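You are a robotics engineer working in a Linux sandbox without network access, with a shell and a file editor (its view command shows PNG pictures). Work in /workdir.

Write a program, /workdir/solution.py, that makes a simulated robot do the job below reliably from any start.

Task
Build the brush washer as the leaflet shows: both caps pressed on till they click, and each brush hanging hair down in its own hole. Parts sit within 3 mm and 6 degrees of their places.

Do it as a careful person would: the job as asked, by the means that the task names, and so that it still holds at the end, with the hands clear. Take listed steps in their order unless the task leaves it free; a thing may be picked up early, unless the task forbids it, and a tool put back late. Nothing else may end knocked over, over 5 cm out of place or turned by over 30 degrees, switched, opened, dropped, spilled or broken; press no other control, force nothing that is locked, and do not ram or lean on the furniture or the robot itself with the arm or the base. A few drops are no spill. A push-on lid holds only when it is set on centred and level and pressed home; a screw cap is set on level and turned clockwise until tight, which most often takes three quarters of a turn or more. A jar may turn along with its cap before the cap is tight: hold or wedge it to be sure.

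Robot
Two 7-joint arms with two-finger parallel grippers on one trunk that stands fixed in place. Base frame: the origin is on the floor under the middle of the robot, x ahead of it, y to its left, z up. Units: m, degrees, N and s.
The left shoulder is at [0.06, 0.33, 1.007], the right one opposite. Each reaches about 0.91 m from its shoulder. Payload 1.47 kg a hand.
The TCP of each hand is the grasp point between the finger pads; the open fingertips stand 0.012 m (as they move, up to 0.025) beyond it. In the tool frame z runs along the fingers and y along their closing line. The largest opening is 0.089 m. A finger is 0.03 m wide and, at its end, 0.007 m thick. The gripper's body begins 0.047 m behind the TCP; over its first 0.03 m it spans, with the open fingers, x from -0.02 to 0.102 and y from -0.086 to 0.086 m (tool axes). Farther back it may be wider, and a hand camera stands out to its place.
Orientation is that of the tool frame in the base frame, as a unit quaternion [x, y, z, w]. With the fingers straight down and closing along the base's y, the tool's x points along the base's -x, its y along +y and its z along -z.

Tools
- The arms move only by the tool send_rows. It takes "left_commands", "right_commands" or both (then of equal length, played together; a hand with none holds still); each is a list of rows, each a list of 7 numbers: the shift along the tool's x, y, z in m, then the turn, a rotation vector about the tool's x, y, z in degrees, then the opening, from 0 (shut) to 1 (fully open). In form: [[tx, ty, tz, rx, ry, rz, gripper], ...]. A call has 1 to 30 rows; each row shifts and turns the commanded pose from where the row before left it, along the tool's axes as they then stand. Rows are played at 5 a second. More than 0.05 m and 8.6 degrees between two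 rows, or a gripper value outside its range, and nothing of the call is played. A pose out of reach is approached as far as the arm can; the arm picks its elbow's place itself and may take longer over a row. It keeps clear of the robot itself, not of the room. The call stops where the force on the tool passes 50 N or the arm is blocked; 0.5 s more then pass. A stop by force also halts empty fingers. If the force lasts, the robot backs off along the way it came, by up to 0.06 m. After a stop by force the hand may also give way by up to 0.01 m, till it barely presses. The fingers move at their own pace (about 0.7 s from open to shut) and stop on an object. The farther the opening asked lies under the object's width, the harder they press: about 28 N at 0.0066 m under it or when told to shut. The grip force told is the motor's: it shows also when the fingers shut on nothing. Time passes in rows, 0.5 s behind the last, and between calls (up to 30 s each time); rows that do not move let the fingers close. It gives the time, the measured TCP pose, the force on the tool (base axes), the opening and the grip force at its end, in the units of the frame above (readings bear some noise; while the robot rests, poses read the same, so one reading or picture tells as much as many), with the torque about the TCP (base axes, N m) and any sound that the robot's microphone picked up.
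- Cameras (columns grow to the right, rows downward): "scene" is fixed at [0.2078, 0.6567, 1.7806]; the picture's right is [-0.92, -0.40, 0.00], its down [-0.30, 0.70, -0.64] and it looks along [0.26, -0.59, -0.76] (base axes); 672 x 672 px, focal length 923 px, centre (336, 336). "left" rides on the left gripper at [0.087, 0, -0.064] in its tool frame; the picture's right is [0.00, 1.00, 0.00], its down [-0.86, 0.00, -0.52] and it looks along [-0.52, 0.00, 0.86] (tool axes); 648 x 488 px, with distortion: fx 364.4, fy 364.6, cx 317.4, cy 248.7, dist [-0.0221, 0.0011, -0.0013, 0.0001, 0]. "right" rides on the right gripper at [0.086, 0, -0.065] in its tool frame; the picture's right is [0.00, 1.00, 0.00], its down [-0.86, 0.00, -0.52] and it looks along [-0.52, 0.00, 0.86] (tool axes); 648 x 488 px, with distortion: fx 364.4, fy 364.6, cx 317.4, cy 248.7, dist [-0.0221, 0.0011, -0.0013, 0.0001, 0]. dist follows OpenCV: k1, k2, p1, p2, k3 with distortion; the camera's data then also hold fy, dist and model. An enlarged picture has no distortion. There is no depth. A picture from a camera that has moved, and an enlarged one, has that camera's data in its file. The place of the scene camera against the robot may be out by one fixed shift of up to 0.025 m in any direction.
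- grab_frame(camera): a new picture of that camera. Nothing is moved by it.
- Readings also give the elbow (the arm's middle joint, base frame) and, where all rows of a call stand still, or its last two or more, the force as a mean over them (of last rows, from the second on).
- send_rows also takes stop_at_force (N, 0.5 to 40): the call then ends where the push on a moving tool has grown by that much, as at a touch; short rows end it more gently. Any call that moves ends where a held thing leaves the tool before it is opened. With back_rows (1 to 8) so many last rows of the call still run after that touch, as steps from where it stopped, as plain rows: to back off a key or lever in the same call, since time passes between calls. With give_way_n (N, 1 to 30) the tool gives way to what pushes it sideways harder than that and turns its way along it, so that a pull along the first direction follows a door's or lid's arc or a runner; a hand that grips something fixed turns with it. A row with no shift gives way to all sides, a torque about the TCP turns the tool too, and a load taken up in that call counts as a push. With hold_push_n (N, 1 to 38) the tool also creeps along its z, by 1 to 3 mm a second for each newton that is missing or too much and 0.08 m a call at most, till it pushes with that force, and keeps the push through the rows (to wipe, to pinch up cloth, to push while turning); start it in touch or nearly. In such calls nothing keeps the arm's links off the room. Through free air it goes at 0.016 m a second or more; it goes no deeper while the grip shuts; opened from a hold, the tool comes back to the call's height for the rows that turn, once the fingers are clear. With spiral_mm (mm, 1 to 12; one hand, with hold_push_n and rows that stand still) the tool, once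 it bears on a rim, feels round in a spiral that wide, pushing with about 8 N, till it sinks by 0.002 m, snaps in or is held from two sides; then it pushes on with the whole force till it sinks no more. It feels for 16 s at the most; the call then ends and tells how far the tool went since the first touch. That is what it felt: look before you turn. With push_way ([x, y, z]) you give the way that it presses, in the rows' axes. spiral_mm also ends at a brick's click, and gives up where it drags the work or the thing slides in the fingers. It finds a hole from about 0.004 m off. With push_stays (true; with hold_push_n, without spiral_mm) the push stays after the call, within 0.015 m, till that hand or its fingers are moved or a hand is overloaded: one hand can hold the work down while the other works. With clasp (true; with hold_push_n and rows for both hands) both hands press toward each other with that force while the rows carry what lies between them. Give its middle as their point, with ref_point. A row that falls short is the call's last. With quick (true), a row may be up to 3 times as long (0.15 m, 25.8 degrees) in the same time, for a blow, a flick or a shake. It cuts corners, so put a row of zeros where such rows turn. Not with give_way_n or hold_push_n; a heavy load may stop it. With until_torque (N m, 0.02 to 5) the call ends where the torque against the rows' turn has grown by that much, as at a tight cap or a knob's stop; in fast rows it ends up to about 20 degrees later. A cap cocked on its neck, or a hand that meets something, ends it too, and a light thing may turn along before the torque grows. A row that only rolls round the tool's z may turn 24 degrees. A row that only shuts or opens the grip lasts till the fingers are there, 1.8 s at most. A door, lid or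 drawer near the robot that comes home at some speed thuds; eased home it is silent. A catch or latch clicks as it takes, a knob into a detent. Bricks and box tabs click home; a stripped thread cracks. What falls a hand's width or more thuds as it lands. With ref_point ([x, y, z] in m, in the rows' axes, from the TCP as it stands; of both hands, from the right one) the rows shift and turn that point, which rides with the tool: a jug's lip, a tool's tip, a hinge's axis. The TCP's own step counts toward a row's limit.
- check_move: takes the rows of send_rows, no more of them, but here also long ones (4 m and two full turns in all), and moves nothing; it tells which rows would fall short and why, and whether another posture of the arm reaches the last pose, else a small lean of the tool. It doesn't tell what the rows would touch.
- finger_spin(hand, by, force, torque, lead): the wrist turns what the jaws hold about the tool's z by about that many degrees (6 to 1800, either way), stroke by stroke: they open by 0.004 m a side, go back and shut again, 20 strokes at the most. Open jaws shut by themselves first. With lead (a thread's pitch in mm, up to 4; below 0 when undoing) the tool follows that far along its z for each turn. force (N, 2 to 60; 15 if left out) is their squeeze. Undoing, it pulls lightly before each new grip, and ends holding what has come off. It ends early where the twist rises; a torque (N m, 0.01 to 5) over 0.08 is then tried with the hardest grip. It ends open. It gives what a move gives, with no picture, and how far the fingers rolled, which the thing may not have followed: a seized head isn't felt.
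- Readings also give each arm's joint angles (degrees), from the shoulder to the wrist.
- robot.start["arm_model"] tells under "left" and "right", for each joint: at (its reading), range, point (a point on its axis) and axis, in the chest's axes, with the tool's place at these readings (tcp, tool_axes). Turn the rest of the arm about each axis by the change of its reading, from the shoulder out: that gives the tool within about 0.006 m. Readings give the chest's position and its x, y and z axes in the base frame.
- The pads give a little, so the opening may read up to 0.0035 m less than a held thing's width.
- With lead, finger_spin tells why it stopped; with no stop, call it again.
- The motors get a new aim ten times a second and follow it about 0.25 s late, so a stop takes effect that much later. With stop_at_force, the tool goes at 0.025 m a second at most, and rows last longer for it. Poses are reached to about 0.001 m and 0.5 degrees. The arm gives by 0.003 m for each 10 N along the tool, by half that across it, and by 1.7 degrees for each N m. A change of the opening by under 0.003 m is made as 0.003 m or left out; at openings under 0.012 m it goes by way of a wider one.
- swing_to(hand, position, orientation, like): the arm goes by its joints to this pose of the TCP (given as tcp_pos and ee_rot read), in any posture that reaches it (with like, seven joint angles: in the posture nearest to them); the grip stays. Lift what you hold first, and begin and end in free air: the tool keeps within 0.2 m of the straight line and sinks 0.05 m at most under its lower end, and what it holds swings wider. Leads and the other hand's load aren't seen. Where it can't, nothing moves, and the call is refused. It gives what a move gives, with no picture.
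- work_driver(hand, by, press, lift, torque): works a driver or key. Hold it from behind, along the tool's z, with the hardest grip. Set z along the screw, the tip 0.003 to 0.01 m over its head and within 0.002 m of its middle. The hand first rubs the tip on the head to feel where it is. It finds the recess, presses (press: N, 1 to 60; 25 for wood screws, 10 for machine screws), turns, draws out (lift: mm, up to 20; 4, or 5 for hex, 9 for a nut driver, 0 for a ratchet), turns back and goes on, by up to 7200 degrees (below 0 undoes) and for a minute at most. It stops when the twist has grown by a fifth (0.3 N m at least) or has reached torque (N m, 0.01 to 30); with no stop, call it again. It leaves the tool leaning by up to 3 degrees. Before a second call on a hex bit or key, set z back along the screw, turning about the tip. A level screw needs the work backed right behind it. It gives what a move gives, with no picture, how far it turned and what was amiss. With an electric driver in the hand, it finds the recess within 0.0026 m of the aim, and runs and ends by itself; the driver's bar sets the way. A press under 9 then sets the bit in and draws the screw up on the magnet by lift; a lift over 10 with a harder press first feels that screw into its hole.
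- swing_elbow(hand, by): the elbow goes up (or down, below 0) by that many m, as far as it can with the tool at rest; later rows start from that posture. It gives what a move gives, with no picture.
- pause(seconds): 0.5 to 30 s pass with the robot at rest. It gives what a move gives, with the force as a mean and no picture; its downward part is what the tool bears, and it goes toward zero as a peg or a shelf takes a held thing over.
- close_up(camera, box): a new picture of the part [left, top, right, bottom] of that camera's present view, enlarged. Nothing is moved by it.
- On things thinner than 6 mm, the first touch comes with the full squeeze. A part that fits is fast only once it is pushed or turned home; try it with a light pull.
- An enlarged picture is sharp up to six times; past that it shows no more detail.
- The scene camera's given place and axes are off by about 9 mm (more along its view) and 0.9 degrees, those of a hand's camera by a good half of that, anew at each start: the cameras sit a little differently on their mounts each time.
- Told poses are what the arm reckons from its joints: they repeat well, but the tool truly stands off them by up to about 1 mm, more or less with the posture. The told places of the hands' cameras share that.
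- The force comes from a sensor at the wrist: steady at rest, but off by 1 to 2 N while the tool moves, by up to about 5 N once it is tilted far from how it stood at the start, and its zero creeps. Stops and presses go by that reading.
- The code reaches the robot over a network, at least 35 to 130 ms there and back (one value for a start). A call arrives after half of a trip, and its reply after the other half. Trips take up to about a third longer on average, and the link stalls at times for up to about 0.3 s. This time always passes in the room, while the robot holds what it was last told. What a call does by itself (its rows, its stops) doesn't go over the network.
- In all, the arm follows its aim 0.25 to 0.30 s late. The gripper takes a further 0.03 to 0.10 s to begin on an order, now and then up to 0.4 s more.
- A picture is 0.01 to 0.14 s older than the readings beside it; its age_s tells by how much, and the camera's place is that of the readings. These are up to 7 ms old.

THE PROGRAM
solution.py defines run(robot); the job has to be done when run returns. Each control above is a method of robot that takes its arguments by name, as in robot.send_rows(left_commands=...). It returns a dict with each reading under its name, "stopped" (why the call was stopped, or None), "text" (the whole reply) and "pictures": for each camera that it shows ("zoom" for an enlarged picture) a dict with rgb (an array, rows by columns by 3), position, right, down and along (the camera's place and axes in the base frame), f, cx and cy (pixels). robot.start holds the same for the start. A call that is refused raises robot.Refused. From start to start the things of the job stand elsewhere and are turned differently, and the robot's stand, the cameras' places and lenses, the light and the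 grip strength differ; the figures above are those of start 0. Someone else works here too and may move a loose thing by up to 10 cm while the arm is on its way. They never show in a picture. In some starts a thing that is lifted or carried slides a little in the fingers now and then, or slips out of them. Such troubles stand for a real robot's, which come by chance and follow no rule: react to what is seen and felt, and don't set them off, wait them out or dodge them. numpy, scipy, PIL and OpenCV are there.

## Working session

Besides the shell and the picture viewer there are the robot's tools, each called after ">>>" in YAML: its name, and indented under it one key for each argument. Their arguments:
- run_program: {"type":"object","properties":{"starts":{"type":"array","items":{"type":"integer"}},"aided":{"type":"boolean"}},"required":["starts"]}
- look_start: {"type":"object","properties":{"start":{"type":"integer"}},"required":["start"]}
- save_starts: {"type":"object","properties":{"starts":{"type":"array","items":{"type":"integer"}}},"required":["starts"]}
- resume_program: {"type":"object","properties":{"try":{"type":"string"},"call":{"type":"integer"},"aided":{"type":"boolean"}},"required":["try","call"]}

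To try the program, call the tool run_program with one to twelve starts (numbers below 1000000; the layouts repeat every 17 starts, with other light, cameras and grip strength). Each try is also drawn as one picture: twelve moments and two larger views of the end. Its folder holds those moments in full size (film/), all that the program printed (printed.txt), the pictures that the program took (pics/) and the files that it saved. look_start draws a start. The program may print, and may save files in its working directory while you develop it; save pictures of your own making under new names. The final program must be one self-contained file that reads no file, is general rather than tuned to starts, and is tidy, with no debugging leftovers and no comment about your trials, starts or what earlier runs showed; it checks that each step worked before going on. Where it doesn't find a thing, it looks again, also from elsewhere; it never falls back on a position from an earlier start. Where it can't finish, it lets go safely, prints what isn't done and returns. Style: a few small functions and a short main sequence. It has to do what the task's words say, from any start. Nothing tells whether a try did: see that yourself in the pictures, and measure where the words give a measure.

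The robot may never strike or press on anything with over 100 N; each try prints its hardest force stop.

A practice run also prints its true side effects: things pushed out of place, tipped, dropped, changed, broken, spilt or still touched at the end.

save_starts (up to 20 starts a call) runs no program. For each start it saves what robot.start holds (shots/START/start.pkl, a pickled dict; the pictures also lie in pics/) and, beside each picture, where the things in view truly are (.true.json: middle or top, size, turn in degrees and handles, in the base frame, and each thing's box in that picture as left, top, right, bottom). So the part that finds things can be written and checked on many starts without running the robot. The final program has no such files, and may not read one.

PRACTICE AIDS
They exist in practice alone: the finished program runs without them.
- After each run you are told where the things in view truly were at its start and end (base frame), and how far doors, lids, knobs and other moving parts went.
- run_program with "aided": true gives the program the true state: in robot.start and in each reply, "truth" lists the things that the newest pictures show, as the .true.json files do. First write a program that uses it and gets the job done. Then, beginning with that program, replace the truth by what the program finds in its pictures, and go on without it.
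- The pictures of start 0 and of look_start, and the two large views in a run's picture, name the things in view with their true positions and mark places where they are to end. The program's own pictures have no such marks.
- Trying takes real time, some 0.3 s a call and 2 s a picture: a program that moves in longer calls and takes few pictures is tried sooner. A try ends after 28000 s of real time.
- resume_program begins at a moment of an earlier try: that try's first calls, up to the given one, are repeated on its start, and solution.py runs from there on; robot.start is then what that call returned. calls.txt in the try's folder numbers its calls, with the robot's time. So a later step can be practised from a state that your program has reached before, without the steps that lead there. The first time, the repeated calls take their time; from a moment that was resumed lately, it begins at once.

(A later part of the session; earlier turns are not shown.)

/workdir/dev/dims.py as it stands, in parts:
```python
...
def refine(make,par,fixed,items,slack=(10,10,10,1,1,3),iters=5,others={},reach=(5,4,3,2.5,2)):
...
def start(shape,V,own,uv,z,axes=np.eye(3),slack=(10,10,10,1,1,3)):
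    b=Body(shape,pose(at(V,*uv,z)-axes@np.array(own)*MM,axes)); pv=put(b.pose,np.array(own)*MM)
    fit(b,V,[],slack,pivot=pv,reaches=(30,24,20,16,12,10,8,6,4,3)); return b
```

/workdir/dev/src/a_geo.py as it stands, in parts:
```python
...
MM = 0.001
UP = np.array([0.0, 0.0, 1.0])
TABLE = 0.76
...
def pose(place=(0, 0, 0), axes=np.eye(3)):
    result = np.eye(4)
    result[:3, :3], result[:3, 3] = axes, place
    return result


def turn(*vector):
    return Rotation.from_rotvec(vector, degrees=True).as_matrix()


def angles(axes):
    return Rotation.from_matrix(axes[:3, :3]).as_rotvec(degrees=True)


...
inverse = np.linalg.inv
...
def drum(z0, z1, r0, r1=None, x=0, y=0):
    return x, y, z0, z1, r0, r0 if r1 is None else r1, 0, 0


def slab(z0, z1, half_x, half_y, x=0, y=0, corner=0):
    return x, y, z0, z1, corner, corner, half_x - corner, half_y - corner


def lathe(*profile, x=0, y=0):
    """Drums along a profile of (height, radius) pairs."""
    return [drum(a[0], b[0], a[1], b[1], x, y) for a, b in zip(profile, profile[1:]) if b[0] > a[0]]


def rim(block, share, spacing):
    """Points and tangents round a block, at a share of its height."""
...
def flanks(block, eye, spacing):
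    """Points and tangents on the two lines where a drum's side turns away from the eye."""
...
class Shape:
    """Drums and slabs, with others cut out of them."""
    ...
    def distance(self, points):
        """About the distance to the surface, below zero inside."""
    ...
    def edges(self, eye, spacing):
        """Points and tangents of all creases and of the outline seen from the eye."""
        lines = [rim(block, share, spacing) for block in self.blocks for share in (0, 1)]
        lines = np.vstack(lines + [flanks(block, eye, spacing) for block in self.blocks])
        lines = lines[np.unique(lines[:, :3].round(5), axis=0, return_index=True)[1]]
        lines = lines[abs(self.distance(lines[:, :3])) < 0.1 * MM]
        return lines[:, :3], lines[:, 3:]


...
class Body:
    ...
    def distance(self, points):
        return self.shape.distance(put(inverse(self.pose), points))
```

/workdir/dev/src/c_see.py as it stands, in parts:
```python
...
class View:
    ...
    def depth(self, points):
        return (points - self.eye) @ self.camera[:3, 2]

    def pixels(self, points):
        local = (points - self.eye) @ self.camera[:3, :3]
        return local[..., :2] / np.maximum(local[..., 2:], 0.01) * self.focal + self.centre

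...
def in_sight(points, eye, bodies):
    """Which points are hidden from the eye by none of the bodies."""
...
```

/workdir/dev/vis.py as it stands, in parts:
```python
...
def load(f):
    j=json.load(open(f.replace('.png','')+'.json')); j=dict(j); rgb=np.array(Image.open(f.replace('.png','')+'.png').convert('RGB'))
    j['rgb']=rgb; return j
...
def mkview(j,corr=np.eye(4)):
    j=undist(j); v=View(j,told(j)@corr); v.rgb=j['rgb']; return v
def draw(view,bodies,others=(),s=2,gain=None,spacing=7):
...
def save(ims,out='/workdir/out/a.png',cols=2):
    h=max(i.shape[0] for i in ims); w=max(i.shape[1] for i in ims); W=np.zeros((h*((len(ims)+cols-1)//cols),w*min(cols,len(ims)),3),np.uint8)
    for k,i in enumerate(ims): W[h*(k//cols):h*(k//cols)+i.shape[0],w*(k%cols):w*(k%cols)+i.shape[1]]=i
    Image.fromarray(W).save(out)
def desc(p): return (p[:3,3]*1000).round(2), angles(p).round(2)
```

View /workdir/out/a.png

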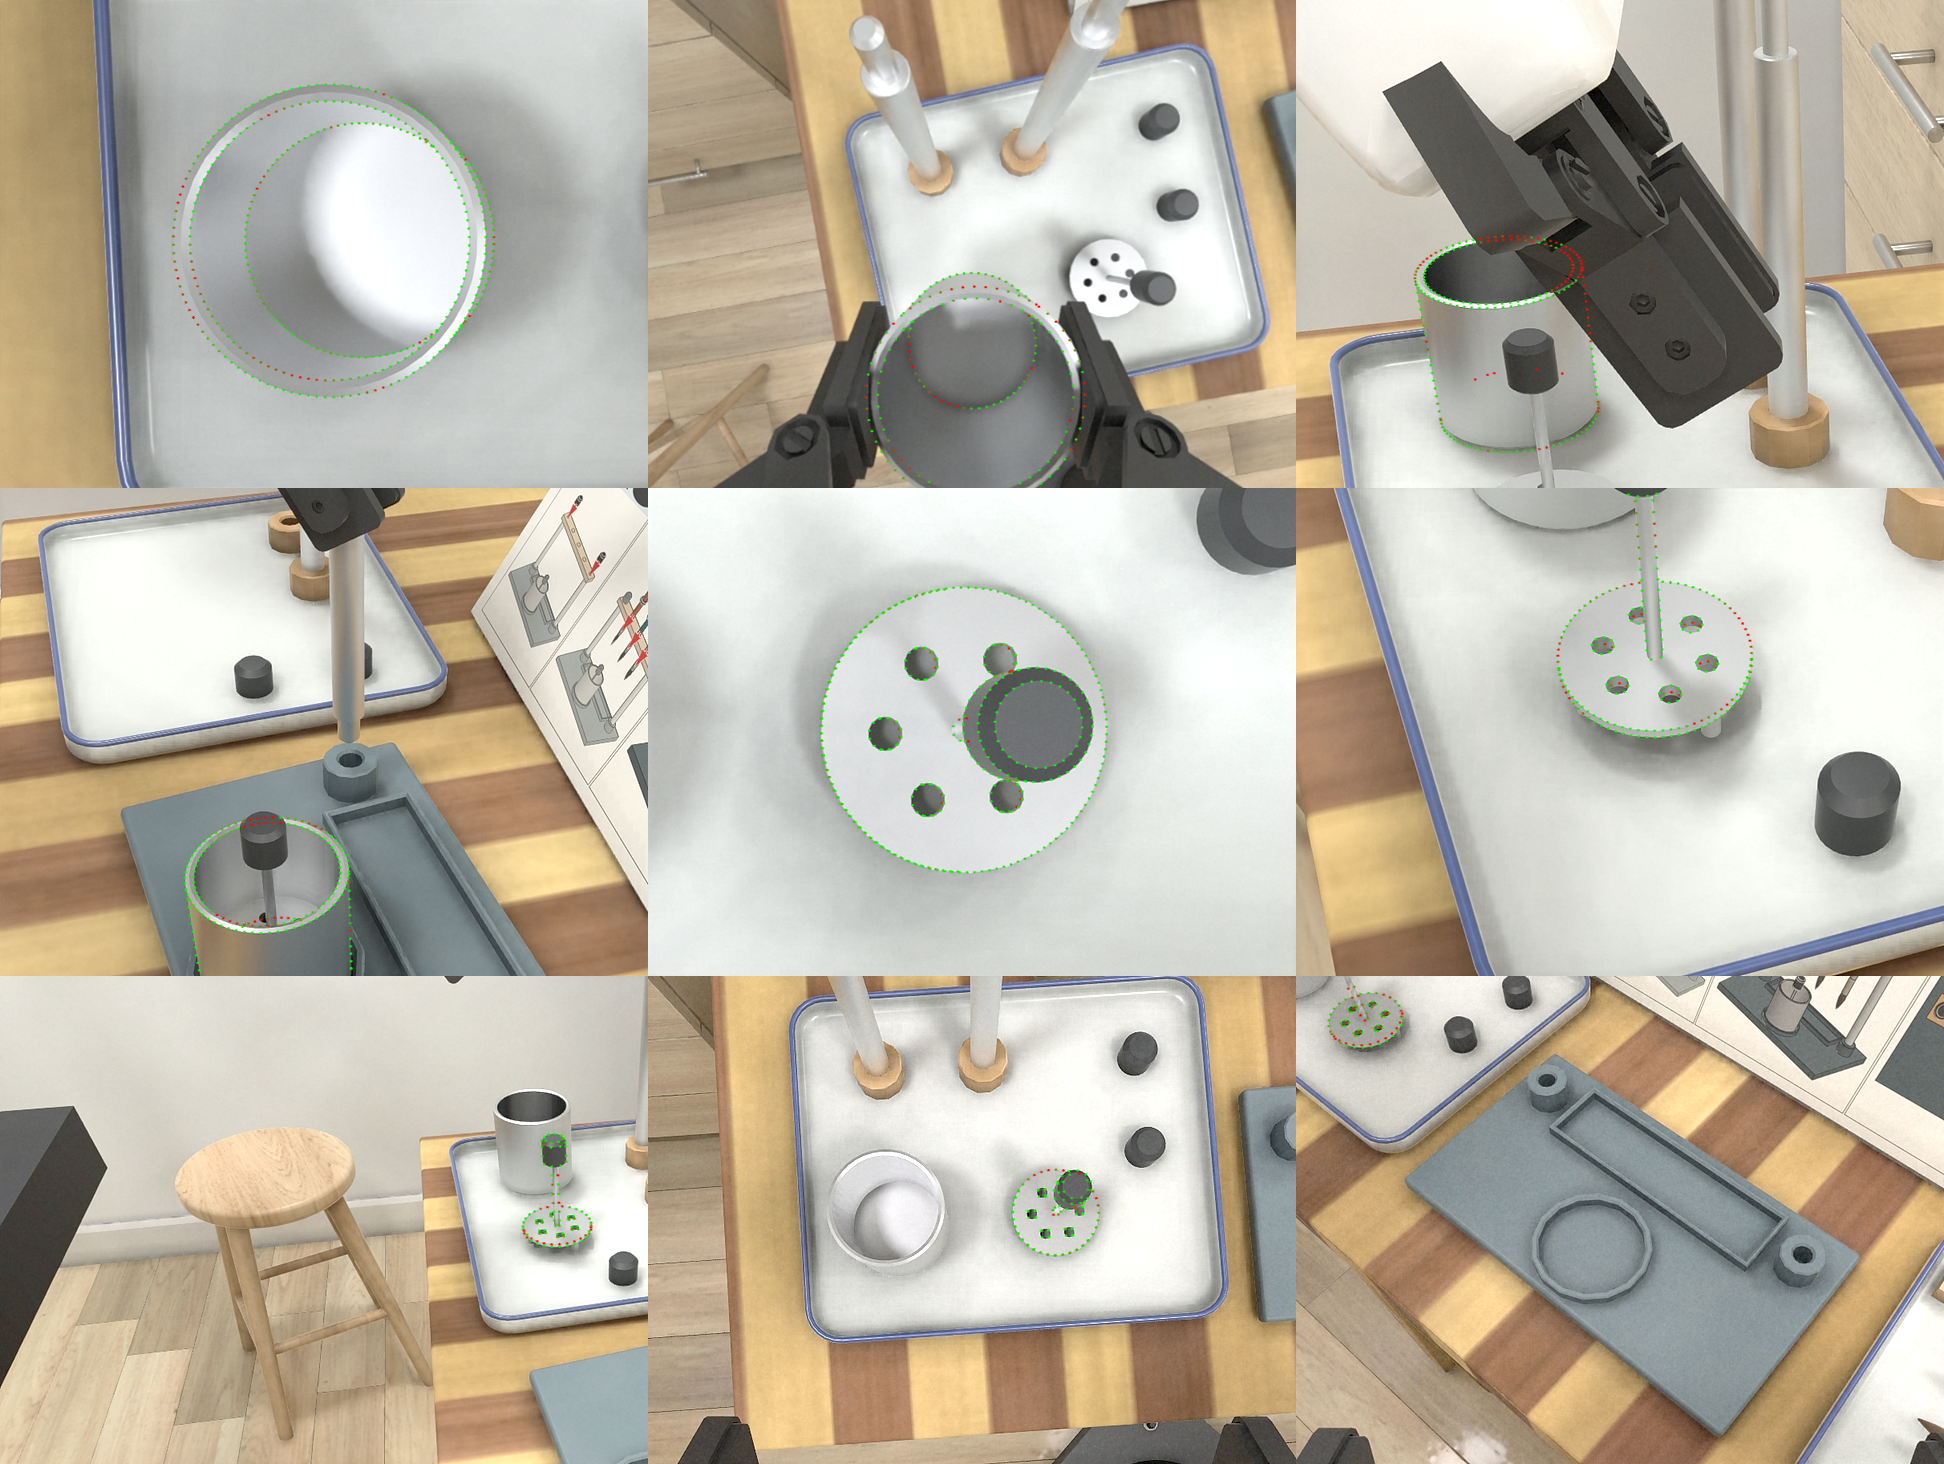

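```bash
cd /workdir && cat > /tmp/t2.py <<'EOF'
exec(open('/workdir/dev/dims.py').read())
L=lambda r,f:mkview(load(f'runs/{r}_start5/pics/{f}'))
ims=[]
pot=lambda ro,ri,h,fl,rc,zc,rb,zb:Shape(lathe((0,rb),(zb,ro),(h,ro)),lathe((fl,ri),(zc,ri),(h,rc)))
par=dict(ro=29,ri=26,h=56,fl=4,rc=27.5,zc=54.5,rb=27.5,zb=1.5); S=pot(**par)
V=L('004','026_zoom'); it=[(V,start(S,V,(0,0,56),(333,240),.815))]
V=L('005','023_left'); it+=[(V,start(S,V,(0,0,56),(327,398),.906,slack=(5,5,5,.3,.3,0)))]
V=L('005','027_left'); it+=[(V,start(S,V,(0,0,56),(327,398),V.eye[2]-.1,slack=(5,5,5,.3,.3,0)))]
V=L('005','009_zoom'); it+=[(V,start(S,V,(0,0,56),(211,276),.82))]
V=L('005','068_zoom'); it+=[(V,start(S,V,(0,0,56),(268,383),.828))]
refine(pot,par,('ro','h'),it); ims+=[draw(V,[b],s=1) for V,b in it[:3]]
def post(r,rp,zc,rt,zs,rs,zk,zf,rf,z0,r0): return Shape(lathe((0,r0),(z0,rf),(zf,rf),(zf,r),(zk,r),(zs,rs),(zs,rp),(zc,rp),(159,rt)))
par=dict(r=7,rp=4,zc=157.5,rt=2.5,zs=139,rs=6.3,zk=138.3,zf=14,rf=5,z0=1.5,r0=3.5); S=post(**par); sl=(10,10,10,2,2,0)
V=L('004','029_zoom'); it=[(V,start(S,V,(0,0,159),(352,243),.919,slack=sl))]
V=L('005','009_zoom'); it+=[(V,start(S,V,(0,0,139),(480,52),.905,slack=sl))]
V=L('006','114_zoom'); it+=[(V,start(S,V,(0,0,139),(352,332),.908,slack=sl))]
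V=L('006','142_zoom'); it+=[(V,start(S,V,(0,0,159),(351,258),.933,slack=sl))]
V=L('005','068_zoom'); it+=[(V,start(S,V,(0,0,0),(348,250),.803,slack=sl))]
V=L('005','063_left'); it+=[(V,start(S,V,(0,0,159),(328,403),V.eye[2]-.072,slack=sl))]
refine(post,par,('r',),it,iters=8); ims+=[draw(V,[b],s=1) for V,b in it]
def cap(r,zc,rt): return Shape(lathe((0,r),(zc,r),(16,rt)))
par=dict(r=10,zc=13,rt=7); S=cap(**par)
V=L('004','028_zoom'); it=[(V,start(S,V,(0,0,16),(357,238),.774))]
V=L('004','033_zoom'); it+=[(V,start(S,V,(0,0,16),(349,236),.78))]
V=L('011','156_zoom'); it+=[(V,start(S,V,(0,0,16),(362,308),.947))]
refine(cap,par,('r',),it,iters=8); ims+=[draw(V,[b],s=1) for V,b in it]
save(ims,cols=3); ims=[]
def rail(hx,hy,rb,xb,re,xe): return Shape([slab(0, 10, hx, hy)],[drum(0, 10, rb, x=x) for x in (-xb, 0, xb)] + [drum(0, 10, re, x=x) for x in (-xe,xe)])
par=dict(hx=108,hy=15,rb=7.15,xb=48,re=4.65,xe=95); S=rail(**par)
V=L('004','006_zoom'); it=[(V,start(S,V,(0,0,10),(335,237),.774,turn(0,0,-91)))]
V=L('004','007_zoom'); it+=[(V,Body(S,it[0][1].pose.copy()))]
d=pickle.load(open(f'runs/010_start11/data.pkl','rb')); V=mkview([v for v in d['views'] if v['tag']=='trayzoom'][1]['pic']); it+=[(V,start(S,V,(0,0,10),(342,66),.777,turn(0,0,-88)))]
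V=L('006','142_zoom'); it+=[(V,start(S,V,(95,0,10),(349,311),.923,turn(0,0,-82)))]
refine(rail,par,('xe',),it,iters=8); ims+=[draw(V,[b],s=1) for V,b in it[:3]]
def brush(zh,rh,zf,rf,z1,r1,r2,z2,r,c0,c1,rc,z3,z4,r4,r5): return Shape(lathe((0,.4),(zh,rh),(zf,rf),(z1,r1),(z1,r2),(z2,r),(c0,r),(c0,rc),(c1,rc),(c1,r),(z3,r),(z4,r4),(174,r5)))
par=dict(zh=14,rh=3.9,zf=25,rf=3.3,z1=58,r1=5.2,r2=5.3,z2=66,r=6,c0=110,c1=116,rc=10.5,z3=160,z4=172.5,r4=4.2,r5=2); S=brush(**par); A=turn(0,0,-1)@turn(90,0,0)
V=L('004','010_zoom'); it=[(V,start(S,V,(0,0,113),(416,239),.778,A))]
b=it[0][1]
for f in ('011','012'): V=L('004',f+'_zoom'); it+=[(V,Body(S,b.pose.copy()))]; fit(it[-1][1],V,[],(1,1,1,.2,.2,.2))
par=refine(brush,par,(),it,iters=8,slack=(.3,.3,.3,.1,.1,.1),reach=(10,8,6,4,3,2)); ims+=[draw(V,[b],s=1) for V,b in it]
for uv in ((418,104),(413,375)):
    V=L('004','010_zoom'); it=[(V,start(S,V,(0,0,113),uv,.778,A))]; refine(brush,dict(par),[k for k in par if k not in('rh','rf','r1','zh')],it,slack=(1,1,.3,.1,.1,.1)); ims+=[draw(V,[b],s=1) for V,b in it]
save(ims,cols=3,out='out/b.png')
EOF
python3 /tmp/t2.py
```

```text
{'ri': '25.93+-0.03', 'fl': '4.15+-0.23', 'rc': '27.49+-0.03', 'zc': '55.48+-0.08', 'rb': '25.84+-0.38', 'zb': '1.94+-0.21'} [0.78 0.66 0.65 0.44 0.68]
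{'rp': '4.03+-0.02', 'zc': '157.40+-0.07', 'rt': '2.53+-0.03', 'zs': '139.03+-0.13', 'rs': '6.61+-0.02', 'zk': '138.54+-0.13', 'zf': '9.26+-0.59', 'rf': '5.09+-0.11', 'z0': '-2.82+-0.60', 'r0': '5.41+-1.00'} [0.78 0.52 0.61 0.38 0.66 0.76]
{'zc': '12.93+-0.04', 'rt': '7.03+-0.01'} [0.95 0.88 0.72]
{'hx': '107.98+-0.06', 'hy': '14.99+-0.02', 'rb': '7.12+-0.02', 'xb': '47.98+-0.06', 're': '4.63+-0.03'} [0.93 0.95 0.89 0.87]
{'zh': '13.32+-0.19', 'rh': '3.36+-0.06', 'zf': '25.11+-0.18', 'rf': '3.58+-0.04', 'z1': '58.79+-0.16', 'r1': '5.29+-0.05', 'r2': '4.77+-0.08', 'z2': '66.55+-0.17', 'r': '5.77+-0.02', 'c0': '109.76+-0.15', 'c1': '115.19+-0.16', 'rc': '10.20+-0.06', 'z3': '159.44+-0.23', 'z4': '171.57+-0.20', 'r4': '4.27+-0.06', 'r5': '-0.31+-0.44'} [0.73 0.55 0.63]
{'zh': '12.41+-0.32', 'rh': '3.91+-0.15', 'rf': '4.26+-0.11', 'r1': '4.99+-0.14'} [0.71]
{'zh': '12.52+-0.32', 'rh': '3.27+-0.20', 'rf': '5.03+-0.11', 'r1': '4.72+-0.13'} [0.54]
```

View /workdir/out/a.png

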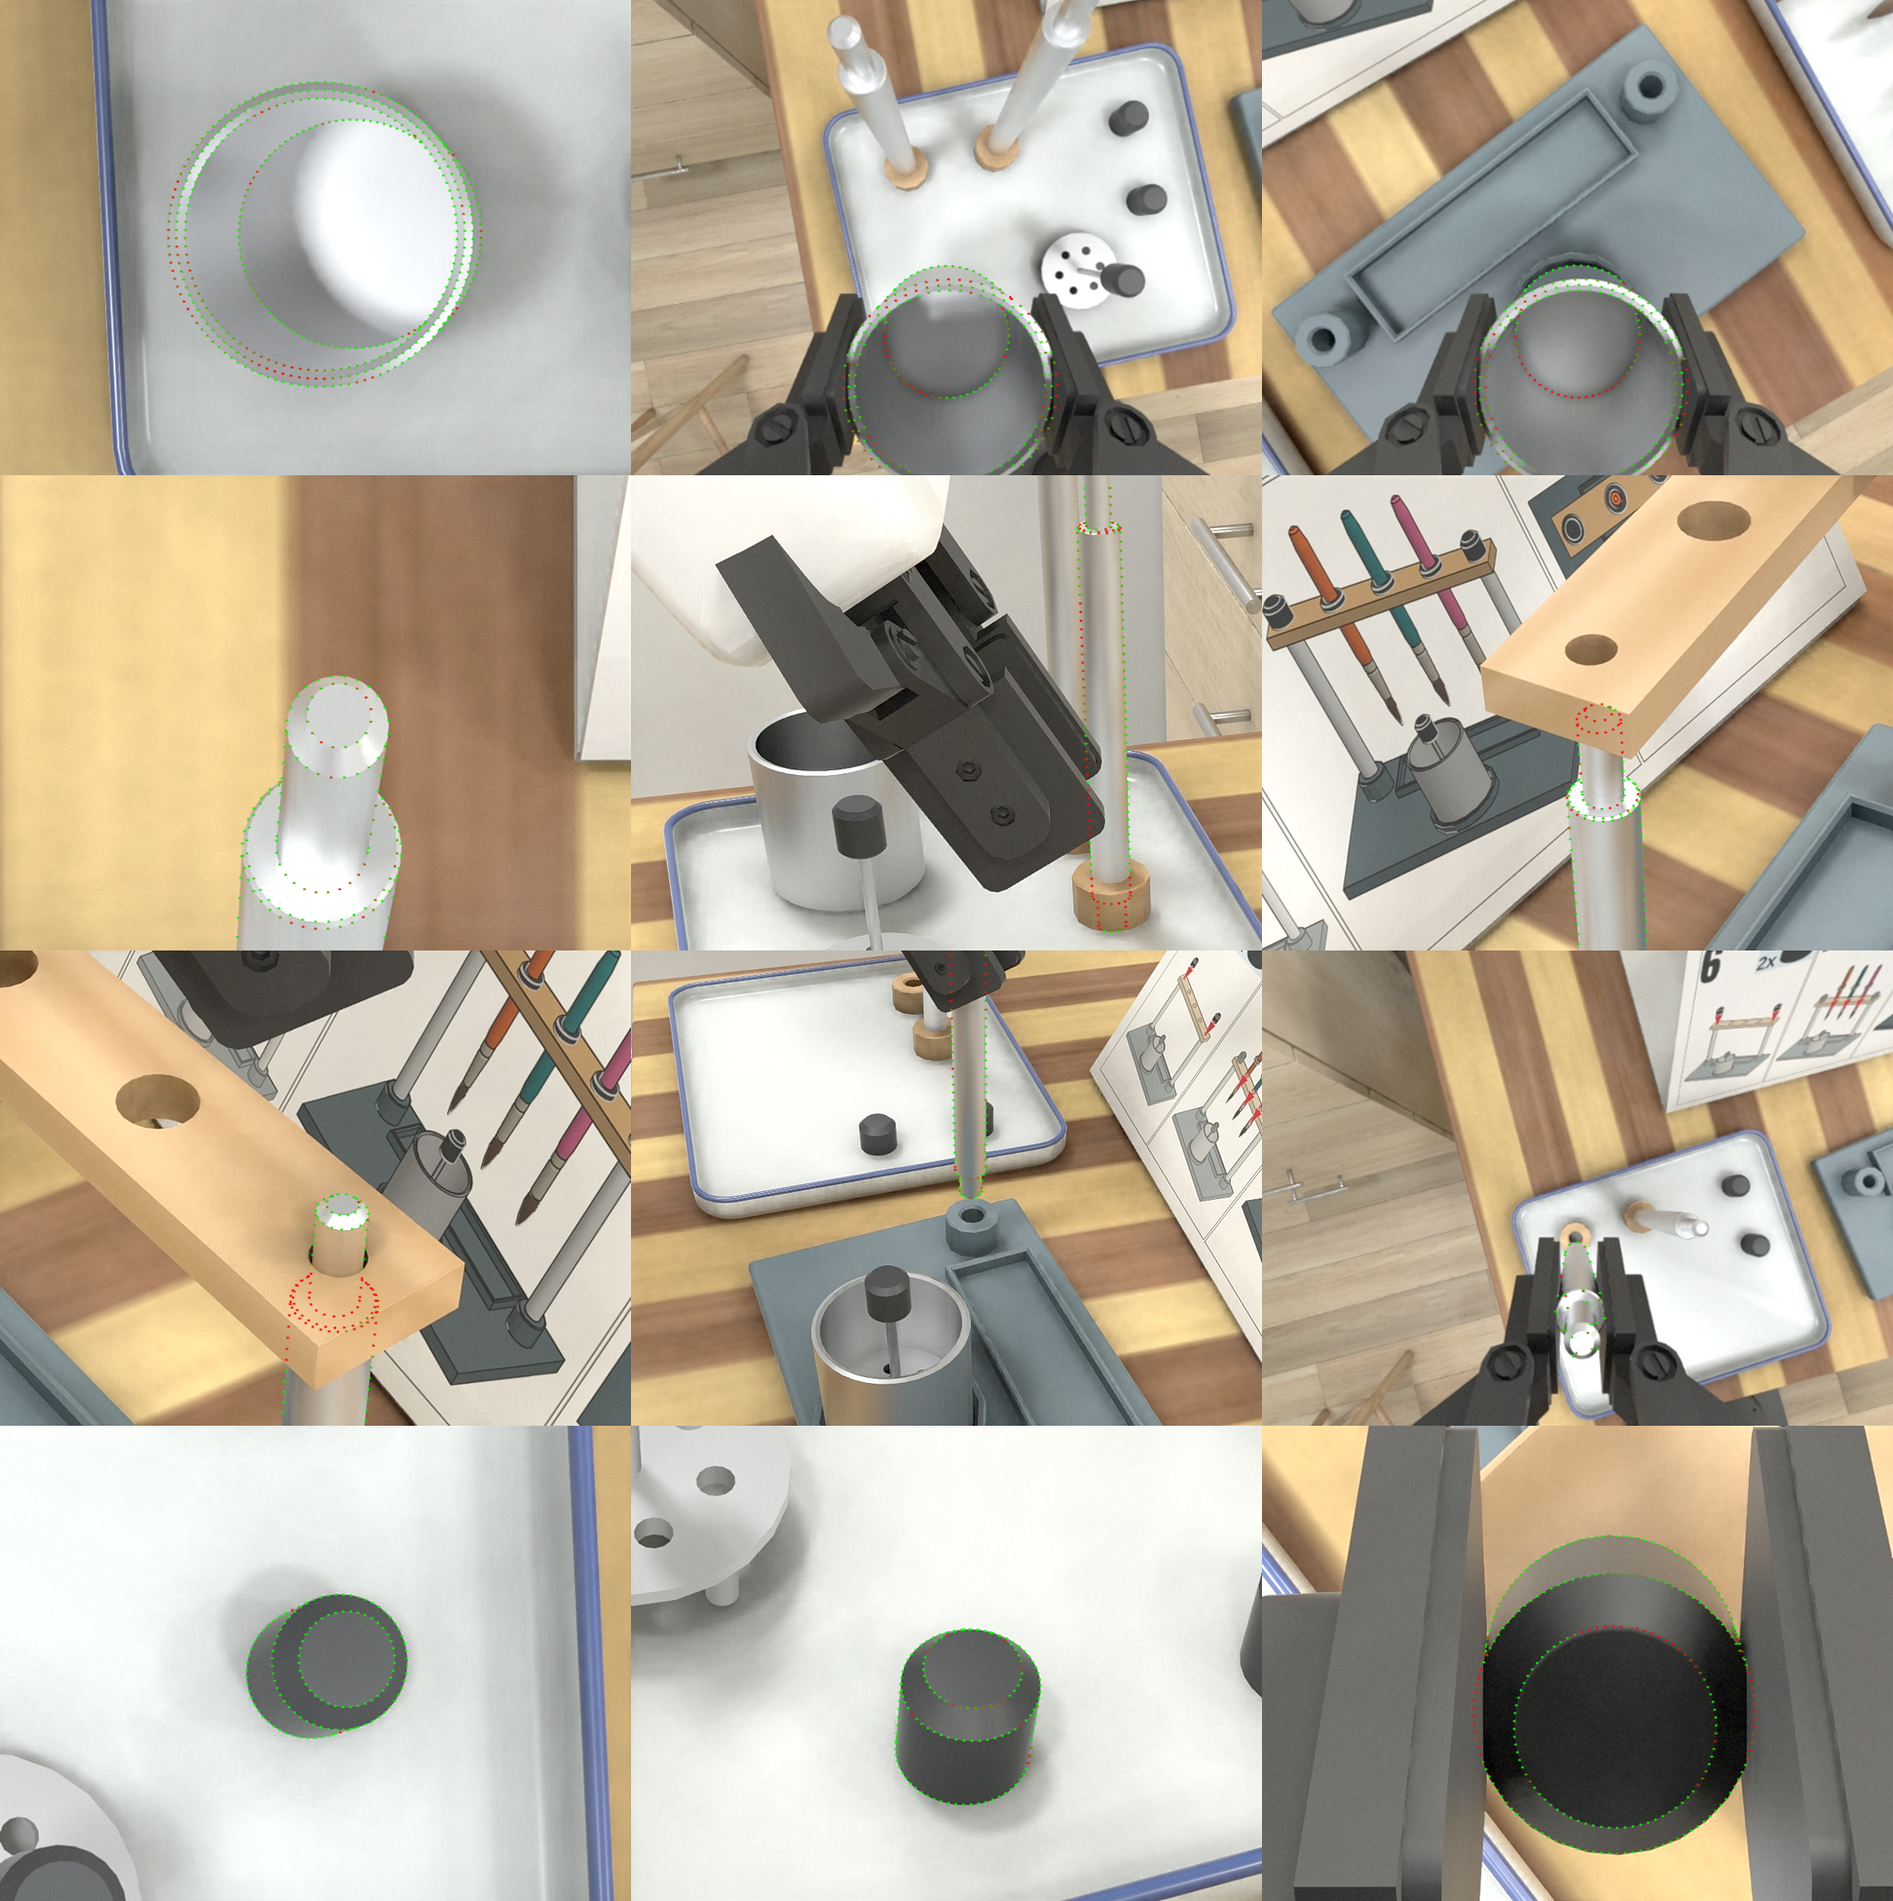

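View /workdir/out/b.png

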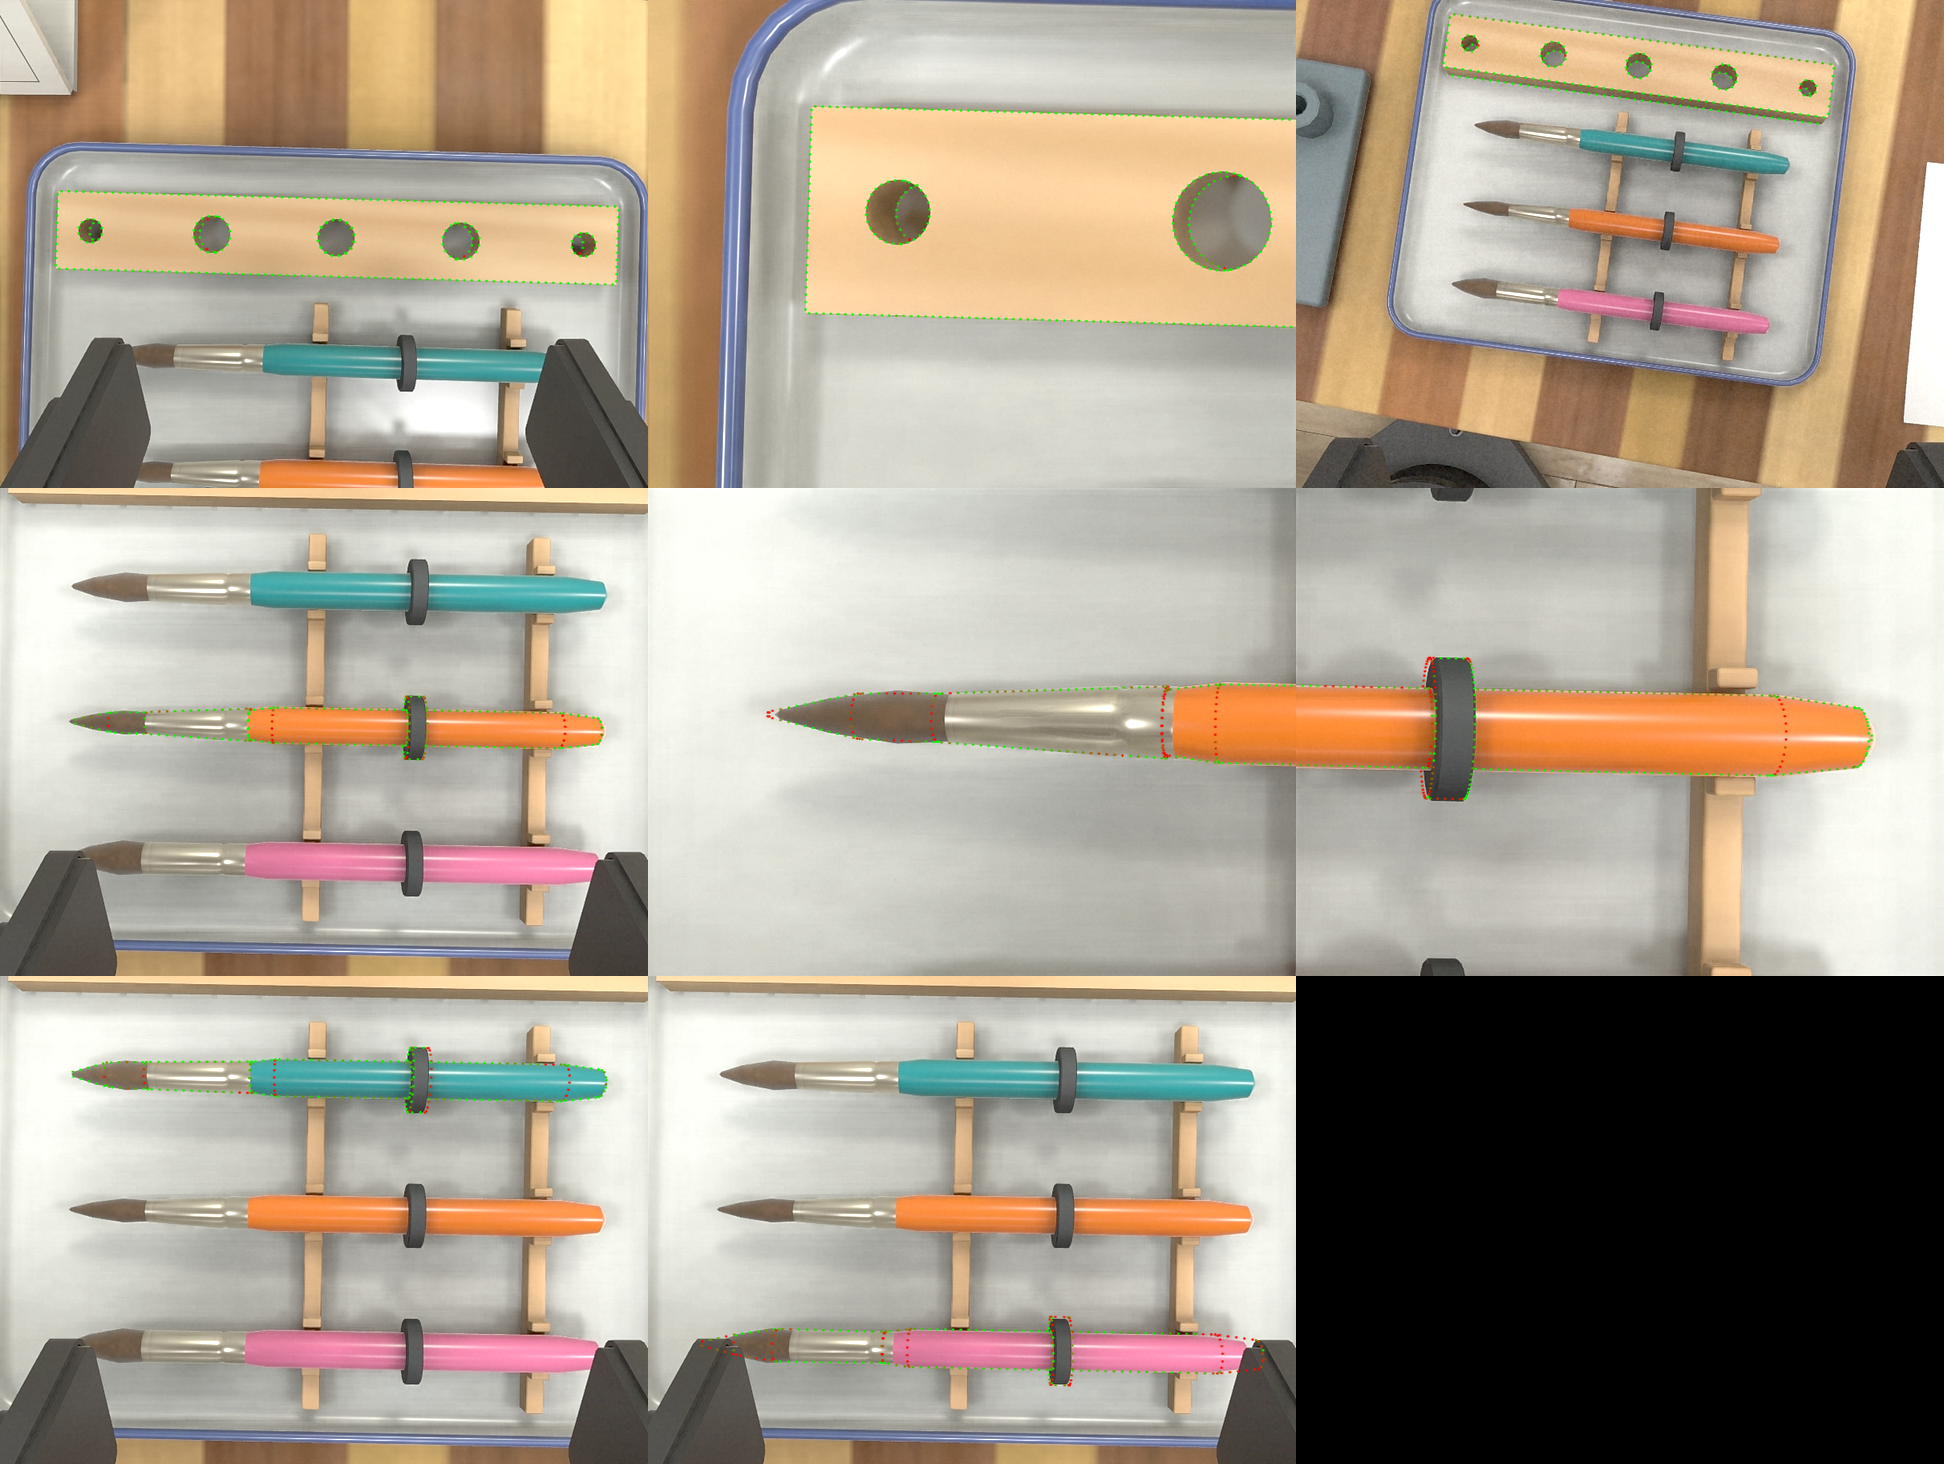

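```bash
cd /workdir && cat > dev/src/b_parts.py <<'EOF'


def both(make):
    return [block for side in (-1, 1) for block in make(95 * side)]


BASE = Shape([slab(4.4, 10.4, 119.9, 67.9, corner=3), drum(12, 17.5, 33.7, y=-30), slab(12, 18, 74.8, 20.9, y=36),
              *both(lambda x: [drum(12, 27.3, 12.35, x=x, y=36)])],
             [drum(12, 17.5, 30.3, y=-30), slab(12, 18, 72.1, 18.2, y=36),
              *both(lambda x: [drum(12, 27.3, 5.2, x=x, y=36)])])
POT = Shape(lathe((0, 27.5), (1.5, 29), (56, 29)), lathe((4, 26), (55, 26), (56, 27.5)))
SIEVE = Shape([drum(10, 12, 24.3), drum(12, 59, 2), *lathe((59, 7.9), (72, 7.9), (74, 6))],
              [drum(10, 12, 2.8, x=13.5 * np.cos(a), y=13.5 * np.sin(a)) for a in np.arange(6) * np.pi / 3])
POST = Shape(lathe((0, 3.5), (1.5, 5), (14, 5), (14, 7), (138.5, 7), (139, 6.6), (139, 4), (157.5, 4), (159, 2.5)))
RAIL = Shape([slab(0, 10, 108, 15)],
             [drum(0, 10, 7.12, x=x) for x in (-48, 0, 48)] + both(lambda x: [drum(0, 10, 4.63, x=x)]))
CAP = Shape(lathe((0, 10), (13, 10), (16, 7)), lathe((0, 5.25), (1, 4.25), (13, 4.25)))
BRUSH = Shape(lathe((0, 0.4), (10, 3.2), (19, 4.4), (26, 3.9), (26, 4.2), (59, 5), (59, 5.3), (66, 5.9), (110, 5.9),
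                    (110, 10.3), (115, 10.3), (115, 5.9), (160, 5.9), (172, 4.3), (174, 0.5)))
EOF
python3 - <<'EOF'
import re
p='/workdir/dev/src/a_geo.py'; s=open(p).read()
old=s[s.index("        lines = [rim(block, share"):s.index("        return lines[:, :3], lines[:, 3:]")]
new='''        rims = np.vstack([rim(block, share, spacing) for block in self.blocks for share in (0, 1)])
        rims = rims[np.unique(rims[:, :3].round(5), axis=0, return_index=True)[1]]
        bend = self.distance(rims[:, :3] + 0.4 * MM * UP) + self.distance(rims[:, :3] - 0.4 * MM * UP)
        lines = np.vstack([rims[abs(bend) > 0.12 * MM], *(flanks(block, eye, spacing) for block in self.blocks)])
        lines = lines[abs(self.distance(lines[:, :3])) < 0.1 * MM]
'''
open(p,'w').write(s.replace(old,new))
EOF
cat > /tmp/t.py <<'EOF'
exec(open('/workdir/dev/vis.py').read())
from scipy.optimize import least_squares
for r in ('010_start11','010_start4'):
  d=pickle.load(open(f'runs/{r}/data.pkl','rb')); tb=[t for t in d['truth'] if t['name']=='washer base'][0]; print(r,tb['centre'],tb['yaw'])
  for hand in ('left','right'):
    obs=[]
    for v in d['views']:
        if v['hand']!=hand or v['tag'] not in('calib','survey'): continue
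        V=mkview(v['pic']); b=Body(BASE,pose([*tb['centre'][:2],TABLE],turn(0,0,tb['yaw'])))
        q=fit(b,V,[],(20,20,20,1,1,5),reaches=(24,20,16,12,8,6) if v['tag']=='calib' else (10,8,6)); q=fit(b,V,[],(20,20,20,1,1,5))
        m=inverse(pose(v['p'],v['R']))@V.camera
        print('   ',v['tag'],round(q,2),desc(b.pose),'mount',desc(m))
        if v['tag']=='calib': obs.append((V.camera,inverse(V.camera)@b.pose))
    def solve(obs):
        def res(x):
            C=pose(x[:3]*MM,turn(*x[3:6])); B=pose([tb['centre'][0]+x[6]*MM,tb['centre'][1]+x[7]*MM,TABLE],turn(0,0,tb['yaw']+x[8])); out=[x[:3]/4,x[3:6]/.5]
            for cam,rel in obs:
                E=inverse(B)@cam@C@rel; out+=[E[:3,3]/MM/.5,angles(E)/[.2,.2,.12]]
            return np.concatenate(out)
        s=least_squares(res,np.zeros(9)); return s.x,s.fun[6:].reshape(-1,6)*[.5,.5,.5,.2,.2,.12],np.sqrt(np.diag(np.linalg.inv(s.jac.T@s.jac)))
    x,f,sd=solve(obs); print(hand,x.round(2),'sd',sd.round(2)); print(f.round(2))
    for k in range(4): print('     without',k,solve(obs[:k]+obs[k+1:])[0].round(2))
EOF
python3 /tmp/t.py
```

```text
010_start11 [0.473, 0.02, 0.774] -90.0
    survey 0.69 (array([473.26,  17.96, 752.44]), array([ -0.24,  -0.06, -89.82])) mount (array([ 86.76,  -0.52, -65.14]), array([-24.47, -24.41,  87.6 ]))
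    calib 0.83 (array([471.77,  19.42, 754.42]), array([  0.01,   0.2 , -89.87])) mount (array([ 86.2 ,  -0.1 , -65.36]), array([-24.41, -24.33,  87.68]))
    calib 0.82 (array([473.93,  19.02, 754.59]), array([  0.19,   0.15, -89.8 ])) mount (array([ 86.57,  -0.16, -65.05]), array([-24.42, -24.33,  87.57]))
    calib 0.79 (array([473.49,  18.46, 754.9 ]), array([ -0.11,   0.39, -89.81])) mount (array([ 86.7 ,  -0.21, -65.01]), array([-24.46, -24.42,  87.59]))
    calib 0.8 (array([471.27,  19.46, 754.73]), array([  0.21,  -0.01, -89.84])) mount (array([ 86.65,  -0.02, -65.34]), array([-24.4 , -24.46,  87.58]))
left [-2.38  0.79 -5.34  0.15  0.1   0.04 -0.16  0.84  0.11] sd [1.06 0.76 0.28 0.1  0.12 0.39 0.52 0.52 0.39]
[[ 0.02  0.02 -0.13 -0.06 -0.03 -0.02]
 [ 0.11  0.04 -0.05  0.18  0.13  0.03]
 [-0.21  0.03 -0.05 -0.25  0.03  0.  ]
 [ 0.08 -0.09  0.11  0.08 -0.04 -0.01]]
     without 0 [-2.59  0.7  -5.29  0.14  0.13  0.1  -0.14  0.83  0.06]
     without 1 [-1.97  1.28 -5.31  0.2   0.06  0.05 -0.41  0.88  0.1 ]
     without 2 [-2.28  0.4  -5.39  0.07  0.1  -0.16 -0.17  0.81  0.31]
     without 3 [-2.25  0.64 -5.31  0.16  0.07  0.04  0.09  0.78  0.12]
    survey 0.66 (array([478.12,  19.23, 762.86]), array([  0.42,  -0.17, -90.32])) mount (array([ 85.7 ,  -0.47, -64.11]), array([-24.43, -24.41,  87.57]))
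    calib 0.78 (array([477.4 ,  20.58, 762.95]), array([  0.41,   0.21, -90.22])) mount (array([ 86.18,  -0.59, -63.84]), array([-24.47, -24.46,  87.57]))
    calib 0.78 (array([476.71,  22.8 , 763.33]), array([  0.25,   0.34, -90.19])) mount (array([ 85.77,  -0.04, -63.84]), array([-24.31, -24.41,  87.59]))
    calib 0.77 (array([476.24,  19.86, 764.2 ]), array([  0.24,   0.56, -90.06])) mount (array([ 85.97,  -0.35, -64.13]), array([-24.38, -24.49,  87.61]))
    calib 0.75 (array([475.11,  18.37, 763.43]), array([  0.55,   0.03, -90.16])) mount (array([ 85.54,  -0.39, -64.35]), array([-24.4 , -24.31,  87.65]))
right [-4.08  0.83  2.81 -0.3   0.21 -0.41  0.28  1.43  0.2 ] sd [1.04 0.75 0.28 0.1  0.12 0.38 0.52 0.52 0.39]
[[ 0.01  0.14 -0.09  0.04  0.04 -0.01]
 [ 0.   -0.02 -0.14  0.17  0.03 -0.03]
 [ 0.07  0.02  0.29 -0.2   0.04  0.03]
 [-0.08 -0.14 -0.03  0.04  0.08  0.01]]
     without 0 [-4.    0.87  2.85 -0.29  0.21 -0.42  0.27  1.45  0.22]
     without 1 [-4.38  0.92  2.88 -0.28  0.26 -0.42  0.3   1.47  0.21]
     without 2 [-4.17  0.5   2.7  -0.34  0.19 -0.13  0.34  1.49 -0.09]
     without 3 [-3.76  1.19  2.77 -0.29  0.2  -0.39  0.33  1.05  0.19]
010_start4 [0.695, -0.083, 0.774] -92.0
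    survey 0.65 (array([695.69, -91.98, 750.01]), array([  0.19,  -1.77, -93.2 ])) mount (array([ 86.83,  -0.18, -64.9 ]), array([-24.45, -24.27,  87.63]))
    calib 0.84 (array([692.37, -87.2 , 754.25]), array([ -0.44,  -0.13, -92.65])) mount (array([ 86.72,  -0.24, -65.19]), array([-24.35, -24.32,  87.6 ]))
    calib 0.82 (array([696.77, -87.3 , 754.62]), array([  0.23,  -0.4 , -92.66])) mount (array([ 86.87,  -0.18, -64.9 ]), array([-24.47, -24.38,  87.61]))
    calib 0.8 (array([694.  , -88.4 , 754.26]), array([ -0.22,  -0.05, -92.76])) mount (array([ 87.05,  -0.16, -64.69]), array([-24.36, -24.4 ,  87.62]))
    calib 0.8 (array([693.84, -88.33, 754.28]), array([ -0.2 ,  -0.04, -92.78])) mount (array([ 86.94,  -0.41, -65.02]), array([-24.43, -24.27,  87.58]))
left [-3.1  -0.42 -5.95 -0.07 -0.31 -0.18 -0.09  0.33 -0.46] sd [1.26 0.92 0.31 0.1  0.13 0.35 0.75 0.81 0.36]
[[ 0.37  0.23  0.13 -0.09 -0.07 -0.01]
 [-0.29  0.13  0.38  0.28  0.15  0.04]
 [-0.01 -0.1  -0.4  -0.06  0.03 -0.  ]
 [-0.08 -0.26 -0.38 -0.06  0.05 -0.03]]
     without 0 [-3.8  -0.63 -6.07 -0.1  -0.25 -0.08 -0.12  0.7  -0.58]
     without 1 [ 0.12 -1.15 -5.65  0.02 -0.3  -0.13 -0.84 -3.22 -0.53]
     without 2 [-3.05 -0.37 -5.89 -0.1  -0.3  -0.18 -0.26  0.33 -0.47]
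     without 3 [-2.96 -0.39 -5.92 -0.1  -0.3  -0.16 -0.26  0.21 -0.48]
    survey 0.73 (array([694.36, -80.1 , 755.03]), array([ -0.21,   0.01, -91.88])) mount (array([ 85.8 ,   0.43, -63.99]), array([-24.36, -24.48,  87.76]))
    calib 0.81 (array([692.03, -81.07, 758.6 ]), array([ -0.37,  -0.4 , -92.  ])) mount (array([ 86.1 ,  -0.5 , -63.83]), array([-24.42, -24.33,  87.59]))
    calib 0.81 (array([692.04, -83.8 , 758.19]), array([  0.17,  -0.56, -92.06])) mount (array([ 85.94,   0.25, -64.31]), array([-24.46, -24.34,  87.57]))
    calib 0.8 (array([692.67, -81.44, 757.57]), array([ -0.24,  -0.35, -92.1 ])) mount (array([ 85.96,  -0.23, -63.96]), array([-24.42, -24.33,  87.59]))
    calib 0.79 (array([693.59, -79.76, 757.95]), array([ -0.28,  -0.28, -92.03])) mount (array([ 85.79,  -0.37, -64.15]), array([-24.37, -24.35,  87.65]))
right [ 4.41 -2.45 -1.35  0.05 -0.38  0.08  0.24  0.43 -0.05] sd [1.03 0.76 0.27 0.1  0.12 0.39 0.51 0.53 0.39]
[[-0.32  0.16 -0.   -0.08 -0.12 -0.03]
 [ 0.21 -0.06  0.09  0.14 -0.02 -0.01]
 [ 0.03 -0.02 -0.02 -0.03 -0.    0.03]
 [ 0.08 -0.08 -0.15  0.16  0.    0.02]]
     without 0 [ 4.04 -2.74 -1.4   0.   -0.33  0.17  0.2   0.36 -0.14]
     without 1 [ 3.8  -2.06 -1.43  0.06 -0.35  0.06 -0.08  0.87 -0.03]
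     without 2 [ 4.42 -2.49 -1.36  0.04 -0.38  0.12  0.24  0.44 -0.1 ]
     without 3 [ 4.76 -2.28 -1.24  0.09 -0.39  0.08  0.51  0.32 -0.06]
```

```bash
cd /workdir && grep -n "go left" runs/005_start5/printed.txt | head -3 | cut -c1-200; cat > /tmp/t.py <<'EOF'
exec(open('/workdir/dev/vis.py').read())
def tool(az,tilt):
    a,t=np.radians(az),np.radians(tilt); h=np.array([np.cos(a),np.sin(a),0])
    z=h*np.sin(t)-UP*np.cos(t); x=h*np.cos(t)+UP*np.sin(t)
    return np.column_stack([x,np.cross(z,x),z])
def hand(w):
    h=w/2; t=np.sqrt(55**2-(h-9)**2)-30; out=[]
    def box(x0,x1,y0,y1,z0,z1): return slab(z0,z1,(x1-x0)/2,(y1-y0)/2,(x0+x1)/2,(y0+y1)/2)
    for s in (1,-1):
        for x,y0,y1,z0,z1 in ((15,h,h+7,t-50,t),(10,h+7,h+13,t-50,t-10),(12,h+4,h+24,t-62,t-42),(12,h+10,h+42,t-85,t-55)):
            out.append(box(-x,x,*sorted((s*y0,s*y1)),z0,z1))
    out+=[box(-20,20,-45,45,-77,-47),box(-35,35,-45,45,-180,-77),box(68,104,-20,20,-95,-58),drum(-260,-180,45)]
    return Shape(out)
def wire(V,b,s=1.5):
    im=draw(V,[],s=s); P,T=b.shape.edges(put(inverse(b.pose),V.eye),.002); P=put(b.pose,P); k=in_sight(P,V.eye,[b])&(V.depth(P)>.02)
    for p in (V.pixels(P[k])+.5)*s-.5: cv2.circle(im,tuple(p.astype(int).tolist()),1,(0,255,0),-1)
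    return im
ims=[]
L=lambda r,f:mkview(load(f'runs/{r}_start5/pics/{f}'))
T=pose([.62,-.05,.93],tool(-10,31))
for f,w in (('009_zoom',20),('013_zoom',88.8),('008_right',20)): ims.append(wire(L('005',f),Body(hand(w),T)))
M=pose(np.array([86.7,-.2,-65.1])*MM,turn(-24.42,-24.37,87.6))
for r,f,w in (('005','010_left',20),('005','063_left',14),('005','016_left',85)):
    V=L(r,f); C=pose([-.001,-.002,-.0063]); V.camera=V.camera@C; ims.append(wire(V,Body(hand(w),V.camera@inverse(C)@inverse(M))))
save(ims)
EOF
python3 /tmp/t.py
```

```text
5:12.1 go left [ 0.6217 -0.0504  0.9332] F [0.1, 0.0, 1.0] T [0.03, 0.05, 0.01] w 0.0887 0.1 q [20, 27, 19, 98, -40, 34, 55] []
9:17.4 go left [0.5903 0.205  0.9194] F [-0.2, -1.2, 0.2] T [0.13, -0.01, 0.08] w 0.0887 0.1 q [-8, 3, 20, 136, -12, 10, 14] []
12:19.7 go left [0.5905 0.2054 0.8275] F [-0.4, -0.3, 0.4] T [0.05, -0.04, 0.03] w 0.0847 0.1 q [9, 17, -2, 134, -43, -3, 40] []
```

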